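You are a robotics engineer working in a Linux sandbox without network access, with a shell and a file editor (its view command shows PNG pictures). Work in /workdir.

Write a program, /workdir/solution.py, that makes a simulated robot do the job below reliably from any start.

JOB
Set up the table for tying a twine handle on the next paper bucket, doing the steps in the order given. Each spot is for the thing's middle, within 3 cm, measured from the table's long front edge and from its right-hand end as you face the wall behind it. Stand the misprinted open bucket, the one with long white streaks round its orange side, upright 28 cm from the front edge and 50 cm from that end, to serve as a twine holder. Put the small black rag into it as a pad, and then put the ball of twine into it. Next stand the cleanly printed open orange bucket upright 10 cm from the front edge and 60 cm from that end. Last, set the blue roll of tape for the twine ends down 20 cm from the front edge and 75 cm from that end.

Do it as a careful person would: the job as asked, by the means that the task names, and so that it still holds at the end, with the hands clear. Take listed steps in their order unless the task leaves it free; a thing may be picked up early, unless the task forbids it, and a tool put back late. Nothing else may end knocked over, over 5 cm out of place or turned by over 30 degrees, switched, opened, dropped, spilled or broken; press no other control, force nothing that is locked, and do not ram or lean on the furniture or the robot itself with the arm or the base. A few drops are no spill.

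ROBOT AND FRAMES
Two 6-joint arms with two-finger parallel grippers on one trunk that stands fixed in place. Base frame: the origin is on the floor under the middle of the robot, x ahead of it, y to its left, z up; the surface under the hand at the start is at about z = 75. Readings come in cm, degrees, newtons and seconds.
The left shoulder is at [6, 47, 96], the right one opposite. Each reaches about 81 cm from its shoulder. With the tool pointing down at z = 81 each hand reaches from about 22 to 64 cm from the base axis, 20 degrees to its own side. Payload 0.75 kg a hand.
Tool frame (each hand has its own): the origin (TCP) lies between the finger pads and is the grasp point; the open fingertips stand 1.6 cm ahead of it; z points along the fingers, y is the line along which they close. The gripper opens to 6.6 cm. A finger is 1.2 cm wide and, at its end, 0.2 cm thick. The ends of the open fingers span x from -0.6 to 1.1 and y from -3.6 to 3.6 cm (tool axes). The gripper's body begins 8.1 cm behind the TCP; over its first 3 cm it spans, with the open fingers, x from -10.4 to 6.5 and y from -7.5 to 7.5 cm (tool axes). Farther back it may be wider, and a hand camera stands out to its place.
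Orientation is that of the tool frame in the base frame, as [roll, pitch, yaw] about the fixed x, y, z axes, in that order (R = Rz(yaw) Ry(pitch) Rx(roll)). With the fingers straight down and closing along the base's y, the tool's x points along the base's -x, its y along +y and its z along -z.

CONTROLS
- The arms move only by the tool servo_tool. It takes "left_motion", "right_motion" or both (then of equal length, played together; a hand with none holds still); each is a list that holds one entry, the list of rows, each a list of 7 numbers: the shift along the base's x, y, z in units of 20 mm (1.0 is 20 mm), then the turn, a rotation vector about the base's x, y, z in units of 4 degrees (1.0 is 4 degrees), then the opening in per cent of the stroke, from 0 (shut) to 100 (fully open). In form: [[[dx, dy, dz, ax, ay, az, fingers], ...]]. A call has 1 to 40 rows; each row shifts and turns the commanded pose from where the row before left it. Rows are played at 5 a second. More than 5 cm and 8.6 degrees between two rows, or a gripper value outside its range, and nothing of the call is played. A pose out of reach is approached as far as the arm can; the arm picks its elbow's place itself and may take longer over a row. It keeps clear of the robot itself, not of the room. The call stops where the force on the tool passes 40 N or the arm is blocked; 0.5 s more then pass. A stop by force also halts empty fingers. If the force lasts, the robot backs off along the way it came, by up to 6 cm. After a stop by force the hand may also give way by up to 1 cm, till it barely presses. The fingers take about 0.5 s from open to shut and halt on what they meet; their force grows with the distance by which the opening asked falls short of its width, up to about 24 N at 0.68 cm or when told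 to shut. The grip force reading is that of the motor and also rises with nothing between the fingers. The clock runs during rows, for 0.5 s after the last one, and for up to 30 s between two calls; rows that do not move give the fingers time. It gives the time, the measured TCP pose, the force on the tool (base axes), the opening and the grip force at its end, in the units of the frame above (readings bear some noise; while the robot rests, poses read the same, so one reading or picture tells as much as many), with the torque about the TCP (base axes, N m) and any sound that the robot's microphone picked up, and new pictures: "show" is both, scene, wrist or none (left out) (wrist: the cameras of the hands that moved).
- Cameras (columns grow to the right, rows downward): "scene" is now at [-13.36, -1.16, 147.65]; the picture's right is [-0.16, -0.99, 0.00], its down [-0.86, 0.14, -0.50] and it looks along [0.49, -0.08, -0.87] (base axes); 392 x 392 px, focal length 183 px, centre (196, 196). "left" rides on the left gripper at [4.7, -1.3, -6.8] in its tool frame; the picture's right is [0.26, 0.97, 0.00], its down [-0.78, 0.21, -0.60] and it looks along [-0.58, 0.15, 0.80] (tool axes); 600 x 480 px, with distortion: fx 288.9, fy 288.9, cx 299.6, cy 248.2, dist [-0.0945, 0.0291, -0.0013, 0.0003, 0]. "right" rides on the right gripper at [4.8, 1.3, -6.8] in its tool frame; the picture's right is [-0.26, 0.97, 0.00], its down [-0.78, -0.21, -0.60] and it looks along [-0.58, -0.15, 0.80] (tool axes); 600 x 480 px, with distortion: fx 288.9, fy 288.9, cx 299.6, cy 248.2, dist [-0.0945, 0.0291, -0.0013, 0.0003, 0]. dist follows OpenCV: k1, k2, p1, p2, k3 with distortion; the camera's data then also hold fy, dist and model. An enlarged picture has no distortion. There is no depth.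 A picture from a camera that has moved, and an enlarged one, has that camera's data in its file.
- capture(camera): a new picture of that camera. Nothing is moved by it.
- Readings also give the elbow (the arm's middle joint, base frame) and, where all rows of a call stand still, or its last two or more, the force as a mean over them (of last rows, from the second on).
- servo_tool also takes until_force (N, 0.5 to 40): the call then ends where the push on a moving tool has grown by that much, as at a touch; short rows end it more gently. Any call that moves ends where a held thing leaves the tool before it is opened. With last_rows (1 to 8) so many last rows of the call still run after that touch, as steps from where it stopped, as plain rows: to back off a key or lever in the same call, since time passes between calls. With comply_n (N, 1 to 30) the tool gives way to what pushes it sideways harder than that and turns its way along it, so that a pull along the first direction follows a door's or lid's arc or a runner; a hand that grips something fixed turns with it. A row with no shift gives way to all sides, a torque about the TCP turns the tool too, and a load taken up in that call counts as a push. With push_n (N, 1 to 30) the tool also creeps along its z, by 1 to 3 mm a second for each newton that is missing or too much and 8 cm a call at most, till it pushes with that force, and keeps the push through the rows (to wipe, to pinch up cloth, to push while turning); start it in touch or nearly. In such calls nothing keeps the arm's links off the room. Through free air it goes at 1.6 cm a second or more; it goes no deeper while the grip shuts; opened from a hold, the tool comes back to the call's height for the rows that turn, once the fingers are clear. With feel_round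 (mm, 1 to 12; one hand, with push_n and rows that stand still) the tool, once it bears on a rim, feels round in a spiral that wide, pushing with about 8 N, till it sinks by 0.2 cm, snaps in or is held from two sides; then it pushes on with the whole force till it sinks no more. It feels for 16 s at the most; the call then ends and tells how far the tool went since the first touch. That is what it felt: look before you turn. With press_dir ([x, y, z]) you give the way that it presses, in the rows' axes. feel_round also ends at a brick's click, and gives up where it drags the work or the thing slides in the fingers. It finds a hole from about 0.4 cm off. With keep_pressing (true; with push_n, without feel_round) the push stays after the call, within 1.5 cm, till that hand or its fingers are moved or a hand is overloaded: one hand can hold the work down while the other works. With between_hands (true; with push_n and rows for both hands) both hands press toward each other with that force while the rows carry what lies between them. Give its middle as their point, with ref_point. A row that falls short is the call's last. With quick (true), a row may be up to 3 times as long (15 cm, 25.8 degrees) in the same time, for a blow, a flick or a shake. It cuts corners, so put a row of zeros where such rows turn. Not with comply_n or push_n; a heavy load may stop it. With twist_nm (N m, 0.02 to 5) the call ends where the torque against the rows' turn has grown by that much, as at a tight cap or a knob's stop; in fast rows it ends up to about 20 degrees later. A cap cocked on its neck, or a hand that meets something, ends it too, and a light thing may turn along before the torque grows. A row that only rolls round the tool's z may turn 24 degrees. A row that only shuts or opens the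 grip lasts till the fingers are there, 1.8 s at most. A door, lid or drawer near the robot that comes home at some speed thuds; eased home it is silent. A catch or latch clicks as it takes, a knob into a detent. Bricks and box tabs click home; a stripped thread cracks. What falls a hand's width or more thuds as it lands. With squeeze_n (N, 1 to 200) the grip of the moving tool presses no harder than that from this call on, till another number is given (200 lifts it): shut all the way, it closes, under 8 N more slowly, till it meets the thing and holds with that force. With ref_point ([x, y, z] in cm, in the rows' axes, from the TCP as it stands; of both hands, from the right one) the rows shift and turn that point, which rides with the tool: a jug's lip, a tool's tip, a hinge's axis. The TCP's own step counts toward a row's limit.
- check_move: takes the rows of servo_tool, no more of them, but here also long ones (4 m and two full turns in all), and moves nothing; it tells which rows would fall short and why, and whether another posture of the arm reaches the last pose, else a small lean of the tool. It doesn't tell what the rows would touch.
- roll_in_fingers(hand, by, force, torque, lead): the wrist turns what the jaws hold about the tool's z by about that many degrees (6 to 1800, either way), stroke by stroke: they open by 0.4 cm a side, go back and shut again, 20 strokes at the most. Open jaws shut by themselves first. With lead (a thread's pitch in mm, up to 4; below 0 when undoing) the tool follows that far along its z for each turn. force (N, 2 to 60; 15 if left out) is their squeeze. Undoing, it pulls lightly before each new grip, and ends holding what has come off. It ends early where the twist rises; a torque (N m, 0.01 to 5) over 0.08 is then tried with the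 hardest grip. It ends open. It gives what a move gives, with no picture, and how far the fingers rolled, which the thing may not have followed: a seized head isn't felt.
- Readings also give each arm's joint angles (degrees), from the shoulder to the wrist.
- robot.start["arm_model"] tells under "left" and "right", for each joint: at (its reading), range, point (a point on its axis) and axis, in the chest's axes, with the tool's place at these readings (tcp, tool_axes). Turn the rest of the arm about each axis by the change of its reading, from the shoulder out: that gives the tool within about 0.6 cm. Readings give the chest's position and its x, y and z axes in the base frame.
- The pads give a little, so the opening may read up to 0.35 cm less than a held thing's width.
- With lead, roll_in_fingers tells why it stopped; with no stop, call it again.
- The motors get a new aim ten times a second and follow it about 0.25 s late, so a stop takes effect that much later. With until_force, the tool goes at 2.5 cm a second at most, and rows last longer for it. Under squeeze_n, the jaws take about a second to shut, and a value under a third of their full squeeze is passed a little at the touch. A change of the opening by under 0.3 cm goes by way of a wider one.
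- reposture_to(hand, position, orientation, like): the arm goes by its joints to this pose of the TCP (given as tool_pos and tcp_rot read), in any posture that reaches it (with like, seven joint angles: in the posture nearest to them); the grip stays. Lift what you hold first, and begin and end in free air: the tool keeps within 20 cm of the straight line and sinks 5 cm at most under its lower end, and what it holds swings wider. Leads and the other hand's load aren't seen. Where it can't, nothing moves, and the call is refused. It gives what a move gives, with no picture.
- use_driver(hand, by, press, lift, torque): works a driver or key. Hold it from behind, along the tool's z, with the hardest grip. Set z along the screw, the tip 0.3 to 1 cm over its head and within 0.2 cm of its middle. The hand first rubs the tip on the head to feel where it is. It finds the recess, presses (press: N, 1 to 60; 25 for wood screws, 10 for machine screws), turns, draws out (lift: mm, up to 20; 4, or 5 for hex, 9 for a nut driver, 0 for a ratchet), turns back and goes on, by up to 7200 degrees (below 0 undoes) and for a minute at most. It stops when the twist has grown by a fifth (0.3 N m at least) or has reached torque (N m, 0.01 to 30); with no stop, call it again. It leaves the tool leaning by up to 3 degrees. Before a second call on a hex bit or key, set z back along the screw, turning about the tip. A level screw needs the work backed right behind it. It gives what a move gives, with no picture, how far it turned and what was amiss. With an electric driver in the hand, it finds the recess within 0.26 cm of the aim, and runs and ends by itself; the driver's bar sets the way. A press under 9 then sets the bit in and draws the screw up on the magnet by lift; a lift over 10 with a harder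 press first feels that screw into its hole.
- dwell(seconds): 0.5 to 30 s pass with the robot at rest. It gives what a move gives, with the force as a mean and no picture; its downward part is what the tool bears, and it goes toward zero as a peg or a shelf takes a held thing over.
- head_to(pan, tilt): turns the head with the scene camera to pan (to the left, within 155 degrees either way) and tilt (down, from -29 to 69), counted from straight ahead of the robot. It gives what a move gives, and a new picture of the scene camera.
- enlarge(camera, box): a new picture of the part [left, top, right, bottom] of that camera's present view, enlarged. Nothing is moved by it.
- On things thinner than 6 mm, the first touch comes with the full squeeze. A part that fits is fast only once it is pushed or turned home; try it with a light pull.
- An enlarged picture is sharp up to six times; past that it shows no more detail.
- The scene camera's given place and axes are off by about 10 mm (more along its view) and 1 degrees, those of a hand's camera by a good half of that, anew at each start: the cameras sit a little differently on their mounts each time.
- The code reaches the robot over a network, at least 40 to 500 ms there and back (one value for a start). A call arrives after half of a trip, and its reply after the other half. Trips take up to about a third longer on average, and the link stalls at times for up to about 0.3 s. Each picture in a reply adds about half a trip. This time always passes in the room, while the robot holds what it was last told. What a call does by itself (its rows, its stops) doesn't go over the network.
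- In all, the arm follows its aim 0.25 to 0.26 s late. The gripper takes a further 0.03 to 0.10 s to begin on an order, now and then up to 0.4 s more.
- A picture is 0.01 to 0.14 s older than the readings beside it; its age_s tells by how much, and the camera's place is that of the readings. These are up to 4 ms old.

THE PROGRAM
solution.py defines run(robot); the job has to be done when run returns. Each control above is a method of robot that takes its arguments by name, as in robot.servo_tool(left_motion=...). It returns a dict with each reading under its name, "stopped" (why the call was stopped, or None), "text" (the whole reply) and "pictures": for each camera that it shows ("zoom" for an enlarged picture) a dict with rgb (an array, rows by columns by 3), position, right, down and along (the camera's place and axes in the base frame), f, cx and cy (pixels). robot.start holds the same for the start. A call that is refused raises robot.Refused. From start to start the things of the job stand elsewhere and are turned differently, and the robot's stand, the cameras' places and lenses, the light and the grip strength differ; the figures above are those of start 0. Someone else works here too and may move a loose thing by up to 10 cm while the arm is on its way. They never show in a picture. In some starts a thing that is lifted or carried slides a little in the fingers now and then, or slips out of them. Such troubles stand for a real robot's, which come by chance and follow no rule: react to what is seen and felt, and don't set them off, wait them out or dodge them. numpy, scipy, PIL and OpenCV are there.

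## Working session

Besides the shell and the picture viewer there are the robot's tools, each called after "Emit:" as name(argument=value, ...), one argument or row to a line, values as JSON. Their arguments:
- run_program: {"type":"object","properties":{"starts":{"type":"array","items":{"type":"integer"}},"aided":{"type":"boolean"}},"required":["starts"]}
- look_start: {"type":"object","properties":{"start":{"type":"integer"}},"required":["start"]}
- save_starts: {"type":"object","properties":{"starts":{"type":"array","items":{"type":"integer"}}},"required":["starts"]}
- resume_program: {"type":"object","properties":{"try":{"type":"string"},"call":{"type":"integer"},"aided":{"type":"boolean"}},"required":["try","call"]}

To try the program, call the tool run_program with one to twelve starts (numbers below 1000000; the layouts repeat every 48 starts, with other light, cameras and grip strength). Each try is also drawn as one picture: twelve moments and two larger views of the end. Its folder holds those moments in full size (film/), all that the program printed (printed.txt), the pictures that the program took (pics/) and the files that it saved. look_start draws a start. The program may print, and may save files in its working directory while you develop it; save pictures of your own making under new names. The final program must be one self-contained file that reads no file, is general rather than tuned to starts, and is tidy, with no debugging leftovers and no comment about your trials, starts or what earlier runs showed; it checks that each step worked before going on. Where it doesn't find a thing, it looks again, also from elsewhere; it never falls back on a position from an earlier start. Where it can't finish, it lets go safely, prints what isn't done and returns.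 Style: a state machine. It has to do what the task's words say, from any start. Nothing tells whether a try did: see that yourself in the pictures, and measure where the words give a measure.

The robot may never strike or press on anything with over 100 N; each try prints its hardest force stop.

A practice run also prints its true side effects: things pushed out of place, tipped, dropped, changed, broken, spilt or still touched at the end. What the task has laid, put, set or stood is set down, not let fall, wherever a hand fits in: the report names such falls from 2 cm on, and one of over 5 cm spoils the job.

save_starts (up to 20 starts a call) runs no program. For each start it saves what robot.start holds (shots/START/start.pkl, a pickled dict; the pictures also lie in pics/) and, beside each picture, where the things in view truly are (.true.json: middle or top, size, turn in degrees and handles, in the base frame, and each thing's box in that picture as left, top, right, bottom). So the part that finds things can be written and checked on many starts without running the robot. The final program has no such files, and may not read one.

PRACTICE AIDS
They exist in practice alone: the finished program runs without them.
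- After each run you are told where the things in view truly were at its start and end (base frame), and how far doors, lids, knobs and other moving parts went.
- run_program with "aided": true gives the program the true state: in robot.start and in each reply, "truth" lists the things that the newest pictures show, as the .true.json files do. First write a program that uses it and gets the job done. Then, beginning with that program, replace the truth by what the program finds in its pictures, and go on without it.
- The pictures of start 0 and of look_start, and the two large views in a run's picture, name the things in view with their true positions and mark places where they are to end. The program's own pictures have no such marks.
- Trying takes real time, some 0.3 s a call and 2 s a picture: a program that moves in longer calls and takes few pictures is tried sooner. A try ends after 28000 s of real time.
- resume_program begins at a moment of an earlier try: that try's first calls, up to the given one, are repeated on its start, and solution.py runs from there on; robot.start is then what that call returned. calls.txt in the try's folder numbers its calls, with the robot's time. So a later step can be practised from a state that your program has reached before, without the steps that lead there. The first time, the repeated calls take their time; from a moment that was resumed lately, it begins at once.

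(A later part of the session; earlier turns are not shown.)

```bash
cd /workdir; wc -l src/*.py; cat dev/build.sh; cat src/a_base.py src/b_arm.py
```

```text
  260 src/a_base.py
   74 src/b_arm.py
  239 src/c_find.py
  247 src/d_hand.py
  363 src/e_plan.py
  341 src/f_job.py
 1524 total
#!/bin/bash
cd /workdir
if [ "$1" = final ]; then cat src/*.py > solution.py; else cat src/*.py dev/tail.py > solution.py; fi
python3 -c "import ast;ast.parse(open('solution.py').read())"; wc -l solution.py
"""Sets up the table for tying a twine handle on a paper bucket.

The checks of the tablecloth serve as a ruler: every picture is registered to
them, which gives the true pose of its camera, and so of the hand that bears it.
All lengths are in cm, all places in the base frame as the cloth fixes it.
"""
import copy

import cv2
import numpy as np
from scipy.ndimage import map_coordinates
from scipy.optimize import least_squares
from scipy.spatial.transform import Rotation

TABLE_Z = 75.0
CHECK = 4.242                                # period of the cloth's pattern
UP = np.array([0.0, 0.0, 1.0])
DOWN = np.diag([-1.0, 1.0, -1.0])            # tool axes with the fingers down


def unit(v):
    v = np.asarray(v, float)
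    return v / np.maximum(np.linalg.norm(v, axis=-1, keepdims=True), 1e-9)


def norm(v):
    return np.linalg.norm(v, axis=-1)


def turn(vector):
    """Matrix of a rotation vector in radians (or of an array of them)."""
    return Rotation.from_rotvec(np.reshape(vector, (-1, 3))).as_matrix().reshape(np.shape(vector) + (3,))


def rotvec(matrix):
    return Rotation.from_matrix(matrix).as_rotvec()


def heading(degrees):
    a = np.radians(degrees)
    return np.stack([np.cos(a), np.sin(a), np.zeros_like(a)], -1)


def at_height(xy, z):
    xy = np.asarray(xy, float)[..., :2]
    return np.concatenate([xy, np.full(xy.shape[:-1] + (1,), float(z))], -1)


def ring(radius, z, count):
    return radius * heading(np.arange(count) * 360.0 / count) + z * UP


def blur(image, sigma):
    return cv2.GaussianBlur(np.asarray(image, np.float32), (0, 0), sigma)


def lookup(image, uv):
    return map_coordinates(image, [uv[..., 1], uv[..., 0]], order=1, mode="nearest")


def wrap(value, period):
    return (value + period / 2) % period - period / 2


def ramp(value, zero, one):
    return np.clip((value - zero) / (one - zero), 0, 1).astype(np.float32)


def bearing(v):
    return np.degrees(np.arctan2(v[..., 1], v[..., 0]))


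def options(*choices):
    """Every combination of the choices, as one flat array for each."""
    return [a.ravel().astype(float) for a in np.meshgrid(*choices, indexing="ij")]


def box(xs, ys, zs):
    return np.stack(options(xs, ys, zs), -1)


def placed(points, p, R):
    """Points of the tool frame in the base frame, for one pose of the tool or an array of poses."""
    return points @ np.swapaxes(R, -1, -2) + p[..., None, :]


# ---------------------------------------------------------------- pictures

class View:
    """A picture with the pose (R: rows right, down, along; C: place) of its camera."""

    def __init__(self, picture):
        self.rgb = picture["rgb"]
        self.R = Rotation.from_matrix([picture[k] for k in ("right", "down", "along")]).as_matrix()
        self.C = np.array(picture["position"], float)
        self.f = np.array([picture["f"], picture.get("fy", picture["f"])], float)
        self.centre = np.array([picture["cx"], picture["cy"]], float) - 0.5
        self.dist = np.array(picture.get("dist", np.zeros(5)), float)
        self.size = np.array(self.rgb.shape[1::-1])
        self.smooth = blur(self.rgb, 0.8)
        self.cloth_colour = None

    def project(self, points):
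        c = (np.asarray(points, float) - self.C) @ self.R.T
        depth = np.maximum(c[..., 2], 1e-3)
        x, y = c[..., 0] / depth, c[..., 1] / depth
        k1, k2, p1, p2, k3 = self.dist
        r2 = np.minimum(x * x + y * y, 2.5)
        k = 1 + r2 * (k1 + r2 * (k2 + r2 * k3))
        u = x * k + 2 * p1 * x * y + p2 * (r2 + 2 * x * x)
        v = y * k + 2 * p2 * x * y + p1 * (r2 + 2 * y * y)
        return np.clip(np.stack([u, v], -1) * self.f + self.centre, -9999, 9999)

    def rays(self, uv):
        uv = np.asarray(uv, float)
        matrix = np.array([[self.f[0], 0, self.centre[0]], [0, self.f[1], self.centre[1]], [0, 0, 1]])
        flat = cv2.undistortPointsIter(uv.reshape(-1, 1, 2), matrix, self.dist, None, None, (3, 20, 1e-6))
        flat = flat.reshape(-1, 2)
        return unit(np.c_[flat, np.ones(len(flat))] @ self.R).reshape(uv.shape[:-1] + (3,))

    def on_plane(self, uv, z):
        d = self.rays(uv)
        return self.C + d * ((z - self.C[2]) / np.minimum(d[..., 2:], -1e-3))

    def inside(self, uv, margin=1):
        return np.all((uv >= margin) & (uv <= self.size - 1 - margin), -1)

    def sample(self, image, grid):
        """The image's values at a 2-D array of points in space; 0 outside the picture."""
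        uv = self.project(grid).astype(np.float32)
        return cv2.remap(image, uv[..., 0], uv[..., 1], cv2.INTER_LINEAR)


def table_grid(x_range, y_range, step, z=TABLE_Z):
    x, y = np.meshgrid(np.arange(*x_range, step), np.arange(*y_range, step), indexing="ij")
    return np.stack([x, y, np.full_like(x, z)], -1)


def robust_solve(rows, values, weights, damping):
    x = np.zeros(rows.shape[1])
    for _ in range(5):
        residual = values - rows @ x
        spread = max(1.5 * np.median(abs(residual)), 0.01)
        w = weights / (1 + (residual / spread / 2) ** 2)
        x = np.linalg.solve(rows.T @ (rows * w[:, None]) + damping * np.eye(len(x)), rows.T @ (values * w))
    return x, spread


def fit_cloth(view, rough):
    """Turns and lifts the camera till the checks lie square and at their true size.

    Returns (phase of the pattern in x and y, area of cloth used), or None with
    the view left as it was.
    """
    before = view.R, view.C
    log = np.log(view.smooth + 4)
    tint = log[..., 2] - log[..., 0]
    lit = (view.smooth.mean(2) > 0.3 * np.percentile(view.smooth, 75)) & (view.smooth.max(2) < 250)
    grid = table_grid((15, 100), (-65, 65), CHECK / 8)
    k = 2 * np.pi / CHECK
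    waves = [np.exp(-1j * k * grid[..., i]) for i in (0, 1)]
    coarse_rounds = 6 if rough else 3
    usable = lit
    for round_ in range(coarse_rounds + 3):
        mask = cv2.erode(usable.astype(np.float32), np.ones((5, 5), np.uint8), borderValue=0)
        seen = view.sample(np.dstack([tint * mask, mask]), grid)
        dx, dy, dz = np.moveaxis(grid - view.C, -1, 0)
        w = (seen[..., 1] > 0.99) & (view.f[0] * CHECK * -dz / (dx * dx + dy * dy + dz * dz) > 5)
        signal = np.clip(seen[..., 0] - blur(seen[..., 0] * w, 5) / (blur(w, 5) + 1e-3), -0.15, 0.15) * w
        sigma = 5 if round_ < coarse_rounds else 7
        energy = np.sqrt(blur(signal ** 2, sigma) * blur(w, sigma)) + 1e-3
        local = [(blur(signal * e.real, sigma) + 1j * blur(signal * e.imag, sigma)) / energy for e in waves]
        good = np.clip((np.minimum(*map(abs, local)) - 0.2) / 0.15, 0, 1) * w * (blur(w, sigma) > 0.6)
        if (good > 0).sum() < 200:
            view.R, view.C = before
            return None
        usable = lit & (abs(tint - np.median(seen[..., 0][good > 0])) < 0.3)
        slopes = [np.stack([-dx * dy / dz, dz + dx * dx / dz, -dy, -dx / dz], -1),
                  np.stack([-dz - dy * dy / dz, dx * dy / dz, dx, -dy / dz], -1)]
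        parts = []
        if round_ < coarse_rounds:           # from the phase steps between neighbours
            for z, slope in zip(local, slopes):
                for a, b in ((np.s_[4::2, ::2], np.s_[:-4:2, ::2]), (np.s_[::2, 4::2], np.s_[::2, :-4:2])):
                    both = good[a] * good[b]
                    use = both > 0
                    parts.append(((slope[a] - slope[b])[use], np.angle(z[a] * z[b].conj())[use] / k, both[use]))
        else:                                # from the phase itself
            use = good > 0
            phase = np.array([np.angle((z * good).sum()) for z in local])
            for i, (z, slope) in enumerate(zip(local, slopes)):
                rows = np.c_[slope[use], np.tile(np.eye(2)[i], (use.sum(), 1))]
                parts.append((rows, np.angle(z[use] * np.exp(-1j * phase[i])) / k, good[use]))
        rows, values, weights = (np.concatenate(p) for p in zip(*parts))
        if len(values) < 30:
            view.R, view.C = before
            return None
        step, spread = robust_solve(rows, values, weights, 1e-3)
        view.R = view.R @ turn(step[:3]).T
        view.C = view.C + step[3] * UP
    area = good.sum() * (CHECK / 8) ** 2
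    if spread > 0.09 or area < 150 or norm(rotvec(view.R.T @ before[0])) > 0.25 or abs(view.C[2] - before[1][2]) > 4:
        view.R, view.C = before
        return None
    view.cloth_colour = np.median(view.sample(view.smooth, grid)[good > 0], 0)
    return phase / k + step[4:], area


def finger_outline():
    """Points on the outline of the open fingers (tool frame), with its direction and side there."""
    points, tangents, sides = [], [], []
    for side in (-1, 1):
        a, b = np.array([0.76, 3.275 * side, 1.58]), np.array([-0.205, 3.275 * side, 1.58])
        outer, inner = np.array([0.21, 0.417 * side, -1]), np.array([-0.352, 0.096 * side, -1])
        edges = ((a + [0, 0.235 * side, 0], outer, np.linspace(0.25, 2.6, 12), 1),
                 (a, b - a, np.linspace(0.2, 0.8, 6), -1),
                 (b, inner, np.linspace(0.25, 4.0, 12), -1))
        for start, direction, steps, sense in edges:
            points += [start + t * direction for t in steps]
            tangents += [sense * direction] * len(steps)
            sides += [side] * len(steps)
    return np.array(points), np.array(tangents), np.array(sides)


def fit_mount(picture, mount):
    """The hand camera's pose in the tool frame, from the open fingers in its picture; None if unclear."""
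    view = View(picture)
    grey = view.smooth.mean(2)
    points, tangents, sides = finger_outline()

    def outline(x):
        view.R, view.C = mount[0] @ turn(x[3:]).T, mount[1] + x[:3]
        uv = view.project(points)
        along = unit(view.project(points + 0.05 * tangents) - uv)
        return uv, np.c_[along[:, 1], -along[:, 0]] * sides[:, None]

    _, normal = outline(np.zeros(6))
    axis = np.arange(-1.7, 1.71, 0.1)
    shifts = np.stack(np.meshgrid(axis, axis, axis), -1).reshape(-1, 3)
    uv = view.project(points - shifts[:, None])
    log = np.log(blur(grey, 1.2) + 8)
    within = lookup(log, uv - 3 * normal)
    score = (np.clip(lookup(log, uv + 3 * normal) - within, -0.3, 0.8) - 0.1 * within).mean(1)
    x = np.r_[shifts[score.argmax()], 0, 0, 0]
    for reach in (5, 3):
        uv, normal = outline(x)
        steps = np.arange(-reach, reach + 0.01, 0.25)
        line = uv[:, None] + normal[:, None] * steps[:, None]
        rise = lookup(grey, line + normal[:, None]) - lookup(grey, line - normal[:, None])
        best = (rise * np.exp(-lookup(grey, line - 3 * normal[:, None]) / 40)).argmax(1)
        edge, clear = uv + normal * steps[best, None], rise[np.arange(len(uv)), best] > 5
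        fit = least_squares(lambda x: np.r_[((outline(x)[0] - edge) * normal).sum(1) * clear / 0.5,
                                            x[:3] / 0.45, x[3:] / 0.007], x, loss="soft_l1")
        x = fit.x
    agree = clear & (abs(fit.fun[:len(points)]) < 2.5)
    if min(agree[sides == side].mean() for side in (-1, 1)) < 0.6:
        return None
    outline(x)
    return view.R, view.C


# ---------------------------------------------------------------- arms

SHOULDER = {"left": np.array([6.0, 47.0, 96.0]), "right": np.array([6.0, -47.0, 96.0])}
UPPER_ARM, FOREARM, HAND_LENGTH = 30.6, 30.0, 20.0
FULL_OPENING = 6.6


def arm_points(side, p, R):
    """Elbow and wrist of an arm whose tool has that pose (arrays of poses work too)."""
    wrist = p - HAND_LENGTH * R[..., 2]
    span = wrist - SHOULDER[side]
    length = np.minimum(norm(span), UPPER_ARM + FOREARM - 0.01)[..., None]
    along = unit(span)
    above = unit(UP - along * along[..., 2:])
    foot = (length ** 2 + UPPER_ARM ** 2 - FOREARM ** 2) / (2 * length)
    return SHOULDER[side] + along * foot + above * np.sqrt(np.maximum(UPPER_ARM ** 2 - foot ** 2, 0)), wrist


def jacobian(side, p, R):
    """Shift and turn of the tool for a turn of each joint."""
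    elbow, wrist = arm_points(side, p, R)
    hinge, forearm = unit(np.cross(UP, wrist - SHOULDER[side])), unit(wrist - elbow)
    joints = ((SHOULDER[side], UP), (SHOULDER[side], hinge), (elbow, hinge), (wrist, forearm),
              (wrist, unit(np.cross(forearm, R[:, 2]))), (wrist, R[:, 2]))
    return np.array([np.r_[np.cross(axis, p - point), axis] for point, axis in joints]).T


class PoseError:
    """How the true pose of a tool differs from its reading.

    A Gaussian process: offsets of the joints, plus a part that changes with the posture.
    """
    JOINTS = np.radians([1.5, 1.0, 1.0, 2.5, 2.5, 3.0]) ** 2
    COMMON = np.array([0.5, 0.5, 0.2, 0.005, 0.005, 0.005]) ** 2
    LOCAL = np.array([0.25, 0.25, 0.2, 0.012, 0.012, 0.012]) ** 2
    NOISE = np.array([0.06, 0.06, 0.05, 0.003, 0.003, 0.003]) ** 2

    def __init__(self, side):
        self.side = side
        self.poses, self.errors, self.noise, self.weights = [], [], [], None

    def describe(self, p, R):
        return np.r_[p, 12 * R.ravel()], jacobian(self.side, p, R)

    def kernel(self, a, b):
        near = np.exp(-norm(a[0] - b[0]) / 20)
        return (a[1] * self.JOINTS) @ b[1].T + np.diag(self.COMMON + self.LOCAL * near)

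    def add(self, read, true, doubt):
        self.poses = self.poses[-24:] + [self.describe(*read)]
        self.errors = self.errors[-24:] + [np.r_[true[0] - read[0], rotvec(true[1] @ read[1].T)]]
        self.noise = [n * 1.5 for n in self.noise[-24:]] + [self.NOISE * doubt]
        gram = np.block([[self.kernel(a, b) for b in self.poses] for a in self.poses])
        noise = np.minimum(np.concatenate(self.noise), np.tile(25 * self.NOISE, len(self.noise)))
        self.weights = np.linalg.solve(gram + np.diag(noise), np.concatenate(self.errors))

    def at(self, p, R):
        if self.weights is None:
            return np.zeros(6)
        here = self.describe(p, R)
        return np.hstack([self.kernel(here, b) for b in self.poses]) @ self.weights

    def to_true(self, p, R):
        e = self.at(p, R)
        return p + e[:3], turn(e[3:]) @ R

    def to_read(self, p, R):
        read = p, R
        for _ in range(2):
            e = self.at(*read)
            read = p - e[:3], turn(-e[3:]) @ R
        return read
```

```bash
cd /workdir; cat src/c_find.py
```

```text
# ---------------------------------------------------------------- finding things

RIM_Z, RIM_R, FOOT_R, FLOOR_Z = TABLE_Z + 14.4, 8.7, 6.9, TABLE_Z + 0.6
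BALL_R = 3.7
TAPE_R, CORE_R, TAPE_Z = 5.6, 3.8, TABLE_Z + 2.5
RAG_Z = TABLE_Z + 1.3
FRONT_STRIP = 0.9                            # bare wood between the front edge and the cloth
CELL = 0.2                                   # grid step of the searches


def wall_radius(z):
    return FOOT_R + (RIM_R - 0.25 - FOOT_R) * (z - TABLE_Z) / (RIM_Z - TABLE_Z)


class Colours:
    """What each pixel of a view looks like, judged against the colour of the cloth."""

    def __init__(self, view, cloth):
        self.view = view
        red, green, blue = np.moveaxis(np.log((view.smooth + 4) / (cloth + 4)).astype(np.float32), -1, 0)
        self.light, self.warm, self.lilac = (red + green + blue) / 3, red - blue, (red + blue) / 2 - green
        self.twine = ramp(self.warm, 0.27, 0.42) * ramp(self.warm, 1.3, 1.0) * ramp(self.lilac, -0.03, -0.08)
        self.white = ramp(abs(self.warm - 0.12), 0.35, 0.25) * ramp(self.lilac, -0.025, -0.055) * ramp(self.light, -1.1, -0.8)
        self.blue = ramp(self.warm, -0.25, -0.5)
        self.orange = ramp(red - green, 0.35, 0.6)
        self.green, self.pale = green, green - red
        self.clear = np.ones_like(red)

    def hide(self, *bodies):
        """Marks as unseen what lies behind the convex hull of each set of points."""
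        for points in bodies:
            ahead = (points - self.view.C) @ self.view.R[2] > 0.3
            if ahead.sum() > 2:
                hull = cv2.convexHull(self.view.project(points[ahead]).round().astype(np.int32))
                cv2.fillConvexPoly(self.clear, hull, 0)
        return self

    def behind(self, bodies):
        other = copy.copy(self)
        other.clear = self.clear.copy()
        return other.hide(*bodies)

    def flat(self, image, grid):
        """The image on a grid of points, zero where it is unseen, and where it is seen."""
        steep = unit(self.view.C - grid)[..., 2] > 0.4
        seen = ((self.view.sample(self.clear, grid) > 0.99) & steep).astype(np.float32)
        return self.view.sample(image, grid) * (seen if image.ndim == 2 else seen[..., None]), seen


def within(points, area):
    """Which points lie over an area ((x0, y0), (x1, y1))."""
    return np.all((points[..., :2] >= area[0]) & (points[..., :2] <= area[1]), -1)


def grid_round(area, margin, z, step=CELL):
    """Grid over an area and a margin round it, and which of its points lie in the area."""
    low, high = np.array(area, float)
    grid = table_grid(*zip(low - margin, high + margin), step, z)
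    return grid, within(grid, area)


def ring_mean(values, seen, inner, outer, least, harmonic=0):
    """Mean of the seen values in a ring round each cell; fades where under `least` of it is seen."""
    axis = np.arange(-int(outer / CELL) - 1, int(outer / CELL) + 2) * CELL
    offset = axis[:, None] + 1j * axis
    kernel = ramp(abs(offset), inner - CELL / 2, inner + CELL / 2) * ramp(abs(offset), outer + CELL / 2, outer - CELL / 2)
    kernel /= kernel.sum()

    def total(image, weights):
        return cv2.filter2D(image.astype(np.float32), -1, weights.astype(np.float32), borderType=cv2.BORDER_CONSTANT)

    turned = kernel * np.exp(1j * harmonic * np.angle(offset))
    result = total(values.real, turned.real) + (total(values.imag, turned.imag) if harmonic else 0)
    return result / np.maximum(total(seen, kernel), least)


def peaks(score, grid, least, apart):
    """Places of the best scores, best first."""
    found, score = [], score.copy()
    while score.max() > least and len(found) < 4:
        found.append(grid.reshape(-1, 3)[score.argmax(), :2])
        score[norm(grid[..., :2] - found[-1]) < apart] = 0
    return found


def find_buckets(colours, area):
    """Upright open buckets: an edge all along a rim's circle, white inside it."""
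    grid, allowed = grid_round(area, RIM_R + 1, RIM_Z - 0.15)
    image, seen = colours.flat(np.dstack([colours.light, 1.5 * colours.warm, 3 * colours.lilac]), grid)
    slopes = np.gradient(blur(image, 0.7), axis=(0, 1))
    edge = ((slopes[0] + 1j * slopes[1]) ** 2).sum(-1)
    sure = cv2.erode(seen, np.ones((5, 5), np.uint8))
    rim = ring_mean(edge / (abs(edge) + 0.05 ** 2) * sure, sure, RIM_R - 0.15, RIM_R + 0.15, 0.35, harmonic=2)
    white = ring_mean(*colours.flat(colours.white, grid), RIM_R - 2, RIM_R - 0.2, 0.3)
    beyond = ring_mean(*colours.flat(colours.white, grid), RIM_R + 0.4, RIM_R + 1, 0.3)
    return peaks(rim * np.clip(white - 0.5 * beyond, 0, 1) * allowed, grid, 0.3, 2 * RIM_R - 3)


def find_tapes(colours, area):
    """Rolls of tape lying flat: a blue ring round a hole."""
    grid, allowed = grid_round(area, TAPE_R + 1, TAPE_Z)
    blue, seen = colours.flat(colours.blue, grid)
    score = ring_mean(blue, seen, CORE_R + 0.35, TAPE_R - 0.1, 0.45) - ring_mean(blue, seen, CORE_R - 0.8, CORE_R + 0.25, 0.2)
    return peaks(score * allowed, grid, 0.55, 2 * TAPE_R)


def ball_score(colours, grid):
    """How well a disc of twine with none round it fits a ball at each point of the grid."""
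    ray = grid - colours.view.C
    across = unit(np.cross(ray, colours.view.R[0]))
    upward = np.cross(unit(ray), across)
    outline = BALL_R / np.sqrt(1 - np.minimum((BALL_R / norm(ray)[..., None]) ** 2, 0.5))

    def share(image, sizes):
        samples = [colours.flat(image, grid + outline * (x * across + y * upward))
                   for size in sizes for x, y, _ in ring(size, 0, 20)]
        found, seen = np.mean(samples, 0)
        return found / np.maximum(seen, 0.5)

    return share(colours.twine, (0.5, 0.78, 0.9)) + share(1 - colours.twine, (1.03, 1.2)) - 1


def find_balls(colours, area, z=TABLE_Z + BALL_R + 0.1):
    grid, allowed = grid_round(area, 1, z, step=1.0)
    found = []
    for rough in peaks(ball_score(colours, grid) * allowed, grid, 0.45, 2 * BALL_R):
        fine, _ = grid_round((rough, rough), 1.5, z, step=0.1)
        found += peaks(blur(ball_score(colours, fine), 1), fine, 0.7, 2 * BALL_R)
    return found


def find_rags(colours, area, table):
    """Black patches with a sharp outline, as (middle, long axis, (length, width), seen whole)."""
    grid, allowed = grid_round(area, 9, RAG_Z)
    light, seen = colours.flat(colours.light, grid)
    seen = (seen > 0) & within(grid, table)
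    if not seen.any():
        return []
    black = (seen & (light < np.percentile(light[seen], 60) - 0.7)).astype(np.uint8)
    black = cv2.morphologyEx(black, cv2.MORPH_OPEN, cv2.getStructuringElement(cv2.MORPH_ELLIPSE, (11, 11)))
    count, labels = cv2.connectedComponents(black)
    found = []
    for patch in (labels == i for i in range(1, count)):
        away = cv2.distanceTransform((~patch).astype(np.uint8), cv2.DIST_L2, 3) * CELL
        border = (away > 0.3) & (away < 0.8)
        points = grid[patch][:, :2]
        if not 30 < len(points) * CELL ** 2 < 220 or not allowed[patch].any() or seen[border].mean() < 0.5:
            continue
        depth = np.median(light[border & seen]) - np.median(light[patch])
        if depth > 0.55:
            spread, axes = np.linalg.eigh(np.cov(points.T))
            found.append((depth, points.mean(0), at_height(axes[:, 1], 0), np.sqrt(12 * spread[::-1]), seen[border].mean() > 0.9))
    return [patch[1:] for patch in sorted(found, key=lambda patch: -patch[0])]


def streakiness(colours, place):
    """How far two pale bands run round the side of a bucket that faces the camera; None if too little shows."""
    angles = bearing(colours.view.C[:2] - place) + np.arange(-50, 51)
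    z = np.arange(TABLE_Z + 3, RIM_Z - 2, 0.1)[:, None, None]
    wall = at_height(place, 0) + heading(angles) * wall_radius(z) + z * UP
    image, seen = colours.flat(np.dstack([colours.pale, colours.green]), wall)
    facing = (unit(colours.view.C - wall) * (heading(angles) - 0.11 * UP)).sum(-1).min(0) > 0.1
    usable = facing & (seen.min(0) > 0)
    if usable.mean() < 0.7:
        return None
    pale, green = np.moveaxis(image[:, usable], -1, 0)
    orange = pale <= np.percentile(pale, 30, axis=0)
    above = [channel - (channel * orange).sum(0) / orange.sum(0) for channel in (pale, green)]
    streak = cv2.dilate(ramp(np.minimum(*above), 0.1, 0.2), np.ones((3, 1), np.uint8)).mean(1)
    return np.mean([half.max() for half in np.array_split(streak, 2)])


def find_corner(colours):
    """Where the table's front edge meets its right-hand end; None unless both show clearly."""
    grid = table_grid((5, 70), (-85, 0), CELL)
    image, seen = colours.flat(np.dstack([colours.light, colours.warm, colours.lilac]), grid)
    light, warm, lilac = np.moveaxis(image, -1, 0)
    cloth = seen * (abs(warm) < 0.3) * (lilac > -0.04) * (light > -0.8)
    corner = []
    for axis in (0, 1):
        level, sure, covered = (np.moveaxis(a, axis, 0) for a in (light, seen, cloth))
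        lines = covered.sum(0) * CELL > 8
        level, sure, covered = level[:, lines], sure[:, lines], covered[:, lines]
        both = sure[4:] * sure[:-4]
        rise = (ramp(level[4:] - level[:-4], 0.1, 0.8) * both).sum(1) / np.maximum(both.sum(1), 8 / CELL)
        share = covered.sum(1) / np.maximum(sure.sum(1), 8 / CELL)
        begins = int(np.argmax(blur(share[:, None], 3) > 0.3))
        near = np.arange(max(begins - int(7 / CELL), 0), min(begins + int(4 / CELL), len(rise)))
        if rise[near].max() < 0.3:
            return None
        corner.append(grid[0, 0, axis] + CELL * (near[blur(rise[:, None], 1)[near].argmax()] + 2))
    return np.array(corner) - (FRONT_STRIP, 0)


def find_stack(colours, area):
    """A stack of buckets upside down: orange higher up than one bucket, with rims and twine below."""
    grid, _ = grid_round(area, 0, 0, step=0.7)
    ray = unit(at_height(grid - colours.view.C, 0))
    across = np.cross(UP, ray)

    def share(image, heights, angles, radius):
        samples = [colours.flat(image, grid + radius * (y * across - x * ray) + z * UP)
                   for z in heights for x, y, _ in heading(np.array(angles))]
        found, seen = np.mean(samples, 0)
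        return found / np.maximum(seen, 0.5)

    front, solid = (-70, -35, 0, 35, 70), ramp(colours.warm, 0.15, 0.3)
    score = (share(colours.orange, (RIM_Z + 1, RIM_Z + 4, RIM_Z + 7), front, 7.5)
             * share(solid, (TABLE_Z + 1, TABLE_Z + 5, TABLE_Z + 9), front, RIM_R)
             * (1 - share(solid, (TABLE_Z,), front, RIM_R + 3)))
    return peaks(blur(score, 1), grid, 0.3, 3 * RIM_R)


def find_heap(colours, area):
    """Places where loose twine lies thick."""
    grid, _ = grid_round(area, 0, TABLE_Z + 1.5, step=0.5)
    twine, _ = colours.flat(colours.twine, grid)
    return grid[::6, ::6][blur(twine, 3)[::6, ::6] > 0.4][:, :2]


def rim_share(colours, middle):
    """Share of the visible part of a rim round that point which has white inside it and none outside."""
    uv = colours.view.project(middle + np.stack([ring(RIM_R + out, 0, 180) for out in (-1, 1)]))
    seen = np.all(colours.view.inside(uv) & (lookup(colours.clear, uv) > 0.99), 0)
    inner, outer = lookup(colours.white, uv)
    return (inner * (1 - outer))[seen].sum() / max(seen.sum(), 10)


def floor_share(colours, image, place, z):
    """Mean of the image over what shows of the inside of a bucket at that height; None if little shows."""
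    grid, _ = grid_round((place, place), FOOT_R, z)
    floor = norm(grid[..., :2] - place) < FOOT_R - 0.7
    ray = colours.view.C - grid
    at_rim = grid + ray * (RIM_Z - z) / ray[..., 2:]
    values, seen = colours.flat(image, grid)
    shows = floor & (seen > 0) & (norm(at_rim[..., :2] - place) < RIM_R - 0.6)
    return values[shows].mean() if shows.sum() > 0.5 * floor.sum() else None
```

```bash
cd /workdir; cat src/d_hand.py
```

```text
# ---------------------------------------------------------------- the robot

PARK = {"left": np.array([26.0, 36.0, 112.0]), "right": np.array([30.0, -38.0, 108.0])}
FULL_STRETCH = 58.0                          # shoulder to wrist
SAG, BORNE = 0.6, 1.9                        # how far a sinking hand stays above its command: free, and borne


class Setback(Exception):
    """A move or a look that did not work out."""


def tool_axes(lean, yaw):
    """Fingers down, turned by yaw degrees, then leaned by a level rotation vector."""
    return turn(lean) @ turn(np.radians(yaw)[..., None] * UP) @ DOWN


def posture(side, p, R):
    """Lean and yaw of a tool, with the yaw counted on from the arm's bearing, and the roll of its wrist."""
    lean = unit(np.cross(R[..., 2], UP)) * np.arccos(np.clip(-R[..., 2:, 2], -1, 1))
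    arm = bearing(p - HAND_LENGTH * R[..., 2] - SHOULDER[side])
    roll = wrap(bearing((turn(-lean) @ R)[..., 1]) - 90 - arm, 360)
    return lean, arm + roll, roll


def finger_points(width, side, grow=0.0):
    """Corners of a finger's cross-sections in the tool frame, from the tip back."""
    depths = np.linspace(-1.58, 8.1, 10)
    x0, x1, y0, y1 = (np.interp(depths, (-1.58, 4.4, 5.3, 8.1), sizes) for sizes in
                      ((-0.2, -2.3, -2.6, -3.0), (0.76, 2.2, 3.0, 2.6), (0.0, 0.6, 0.6, 0.6), (0.25, 2.8, 3.0, 3.2)))
    return np.concatenate([np.stack([x, side * (width / 2 + y), grow - depths], -1)
                           for x in (x0 - grow, x1 + grow) for y in (y0 - grow, y1 + grow)])


class Rig:
    """The link to the robot, its latest readings, and where the cloth's checks lie."""

    def __init__(self, robot):
        self.robot, self.readings, self.phase = robot, robot.start, None

    def call(self, name, **arguments):
        try:
            reply = getattr(self.robot, name)(**arguments)
        except self.robot.Refused as refusal:
            raise Setback(f"{name} was refused: {refusal}")
        if "left_tool_pos" in reply:
            self.readings = reply
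        return reply

    def align(self, view, phase, drift=0.0):
        """Shifts a camera that has drifted that far from its expected place onto the nearest fitting check."""
        if self.phase is None:
            self.phase = phase + drift
        view.C = view.C + at_height(wrap(phase + drift - self.phase, CHECK) - drift, 0)


def count_checks(colours, buckets):
    """Shifts a camera by whole checks where it shows known buckets that far off."""
    for known in buckets:
        for seen in find_buckets(colours, (known - 6, known + 6)):
            colours.view.C = colours.view.C + at_height(np.round((known - seen) / CHECK) * CHECK, 0)
            return


class Head:
    """The scene camera, kept aimed at the work and used through enlarged pictures."""

    def __init__(self, rig):
        self.rig, self.frame, self.correction, self.cloth = rig, None, None, None

    def enlarged(self, points):
        uv = self.frame.project(points)
        middle, half = (uv.max(0) + uv.min(0)) / 2, np.ptp(uv, axis=0).max() / 2
        edges = np.clip(np.r_[middle - half, middle + half], 0, self.frame.size[0]).round()
        return View(self.rig.call("enlarge", camera="scene", box=edges.astype(int).tolist())["pictures"]["zoom"])

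    def aim(self, pan, tilt, points, buckets):
        """Turns the head and finds its true pose from the cloth round the points; False if that fails."""
        self.frame = View(self.rig.call("head_to", pan=pan, tilt=tilt)["pictures"]["scene"])
        view = self.enlarged(points)
        given = view.R, view.C
        fit = fit_cloth(view, True)
        if fit:
            self.rig.align(view, fit[0])
            self.cloth = view.cloth_colour
            count_checks(Colours(view, self.cloth), buckets)
            self.correction = given[0].T @ view.R, view.C - given[1]
            self.correct(self.frame)
        return bool(fit)

    def correct(self, view):
        view.R, view.C = view.R @ self.correction[0], view.C + self.correction[1]
        return view

    def look(self, points):
        return Colours(self.correct(self.enlarged(points)), self.cloth)


class Hand:
    """An arm with its gripper and camera. Poses are true ones unless they are called read or command."""

    def __init__(self, rig, side):
        self.rig, self.side, self.error = rig, side, PoseError(side)
        self.command, self.opening, self.cloths, self.load = self.read(), 100, [], np.zeros((0, 3))
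        k = 1 if side == "left" else -1
        axes = [[0.256 * k, 0.967, 0], [-0.7755, 0.205 * k, -0.597], [-0.577, 0.153 * k, 0.802]]
        drawn = Rotation.from_matrix(axes).as_matrix(), np.array([4.75, -1.25 * k, -6.77])
        self.mount = fit_mount(rig.robot.start["pictures"][side], drawn) or drawn
        self.housing = np.concatenate([
            box((-2.4, 0, 2.4), (-7.5, -6.2, 6.2, 7.5), (-8.1, -10.5)), box((-3.5, 3.5), np.linspace(-5, 5, 7), -8.1),
            box(np.linspace(-11.7, -4.5, 6), (-2.1, 2.1), -9.4), box(-11.7, (-2.1, 2.1), (-11.5, -13.5)),
            box((4.5, 5.5, 6.5), (-0.3 * k, -2.5 * k), (-7.0, -9.3)), ring(4.5, -14, 8), ring(4.5, -HAND_LENGTH, 8)])

    def read(self):
        readings = self.rig.readings
        return (np.array(readings[self.side + "_tool_pos"], float),
                Rotation.from_euler("xyz", readings[self.side + "_tcp_rot"], degrees=True).as_matrix())

    def pose(self):
        return self.error.to_true(*self.read())

    def width(self):
        return self.rig.readings[self.side + "_gripper_width"]

    def look(self, picture=None, buckets=()):
        """Takes a picture and learns the hand's true pose from the cloth in it; None till cloth was seen."""
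        view = View(picture or self.rig.call("capture", camera=self.side)["pictures"][self.side])
        p, R = self.pose()
        view.R, view.C = self.mount[0] @ R.T, p + R @ self.mount[1]
        covers = [finger_points(self.width(), side, 0.3) for side in (-1, 1)] + [self.load]
        fit = fit_cloth(view, not self.cloths)
        if fit:
            self.cloths.append(view.cloth_colour)
            R = view.R.T @ self.mount[0]
            self.rig.align(view, fit[0], (view.C - R @ self.mount[1] - p)[:2])
        if not self.cloths:
            return None
        colours = Colours(view, np.median(self.cloths, 0))
        colours.hide(*[placed(points, view.C - R @ self.mount[1], R) for points in covers])
        if fit:
            count_checks(colours, buckets)
            self.error.add(self.read(), (view.C - R @ self.mount[1], R), max(1, 700 / fit[1]) ** 2)
        return colours

    # What poses cost and what they touch; these take arrays of poses.

    def fingers(self, p, R, opening):
        return placed(np.concatenate([finger_points(FULL_OPENING * opening / 100, side) for side in (-1, 1)]), p, R)

    def body(self, p, R):
        """Points on the gripper's housing and the underside of the forearm."""
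        elbow, wrist = arm_points(self.side, p, R)
        forearm = [wrist + share * (elbow - wrist) + 4.5 * unit(np.cross(wrist - elbow, UP) * way / FOREARM - UP)
                   for share in (0.15, 0.35, 0.55, 0.75) for way in (-2, 0, 2)]
        return np.concatenate([placed(self.housing, p, R), np.stack(forearm, -2)], -2)

    def roughly_read(self, p, R):
        error = self.error.at(p.mean(0), R[len(R) // 2])
        return p - error[:3], turn(-error[3:]) @ R

    def strain(self, p, R):
        """Zero for an easy posture, growing towards the arm's limits, infinite beyond them."""
        p, R = self.roughly_read(p, R)
        elbow, wrist = arm_points(self.side, p, R)
        bend = np.degrees(np.arccos(np.clip((unit(wrist - elbow) * R[..., 2]).sum(-1), -1, 1)))
        shares = np.array([ramp(norm(wrist - SHOULDER[self.side]), 51, FULL_STRETCH), ramp(bend, 35, 22),
                           ramp(bend, 105, 117), ramp(abs(posture(self.side, p, R)[2]), 100, 150)])
        return np.where(shares.max(0) < 1, 3 * (shares ** 3).sum(0), np.inf)

    def eased(self, p, R):
        """The poses, leaned towards the shoulder where they would overstretch the arm."""
        for _ in range(12):
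            read = self.roughly_read(p, R)
            span = read[0] - HAND_LENGTH * read[1][..., 2] - SHOULDER[self.side]
            excess = np.clip(norm(span) - (FULL_STRETCH - 0.3), 0, 2)[:, None]
            R = turn(unit(np.cross(R[..., 2], span)) * excess / HAND_LENGTH) @ R
        return p, R

    def between(self, *keys):
        """Poses in short steps through the key poses, never across the end of the wrist's roll."""
        marks = [np.r_[p, np.hstack(posture(self.side, p, R)[:2])] for p, R in keys]
        steps = [marks[0]]
        for a, b in zip(marks, marks[1:]):
            count = max(norm((b - a)[:3]) / 1.5, (np.degrees(norm((b - a)[3:6])) + abs(b - a)[6]) / 4)
            steps += list(np.linspace(a, b, int(np.ceil(count - 0.01)) + 1)[1:])
        steps = np.array(steps)
        return steps[:, :3], tool_axes(steps[:, 3:6], steps[:, 6])

    # Moving.

    def play(self, commands, speed, rest=1):
        """Plays rows through the commands at `speed` cm a row; returns why that ended early, if it did."""
        rows, last = [], self.command
        for p, R in commands:
            shift, swing = p - last[0], np.degrees(rotvec(R @ last[1].T))
            count = int(max(np.ceil(norm(shift) / speed), np.ceil(norm(swing) / min(3 * speed, 8)), 1))
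            rows += [np.r_[shift / 2 / count, swing / 4 / count, self.opening].tolist()] * count
            last = p, R
        rows += [[0, 0, 0, 0, 0, 0, self.opening]] * rest
        for first in range(0, len(rows), 40):
            reply = self.rig.call("servo_tool", **{self.side + "_motion": [rows[first:first + 40]]})
            if reply["stopped"] or "out of reach" in reply["text"]:
                self.command = self.read()
                return reply["stopped"] or "out of reach"
        self.command = last
        return None

    def follow(self, path, speed):
        stride = max(int(speed / 1.5), 1)
        poses = list(zip(*path))[::-1][:-1:stride][::-1]
        trouble = self.play([self.error.to_read(p, R) for p, R in poses], speed)
        if trouble:
            raise Setback(f"the {self.side} arm stopped: {trouble}")

    def settle(self, p, tolerance):
        """Commands beyond the arm's lag till the tool is at p; returns how far off it stays."""
        for _ in range(4):
            miss = p - self.pose()[0]
            lead = self.command[0] + miss - self.read()[0]
            if norm(miss) < tolerance or norm(lead[:2]) > 2 or not -BORNE < lead[2] < 4:
                break
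            trouble = self.play([(self.command[0] + miss, self.command[1])], 1.0)
            if trouble and trouble != "out of reach":
                raise Setback(f"the {self.side} arm stopped: {trouble}")
        return norm(p - self.pose()[0])

    def lower(self, p, R):
        """Goes down to a pose in ever shorter moves; False if something bears the hand before that.

        The force reading is mostly friction, so a touch is told from how far the hand stays above its command.
        """
        start = self.pose()
        way = start[0] - p
        for left in (15, 12, 9, 6, 3.5, 1.5, 0):
            if left < norm(way) - 1 or left == 0:
                share = left / max(norm(way), 1)
                goal = p + share * way - SAG * UP, turn(share * rotvec(start[1] @ R.T)) @ R
                self.follow(self.eased(*self.between(self.pose(), goal)), 1.0)
                if self.read()[0][2] - self.command[0][2] > BORNE:
                    return False
        return True

    def grip(self, opening):
        if opening != self.opening:
            self.opening = opening
            self.play([], 1.0, rest=3)
```

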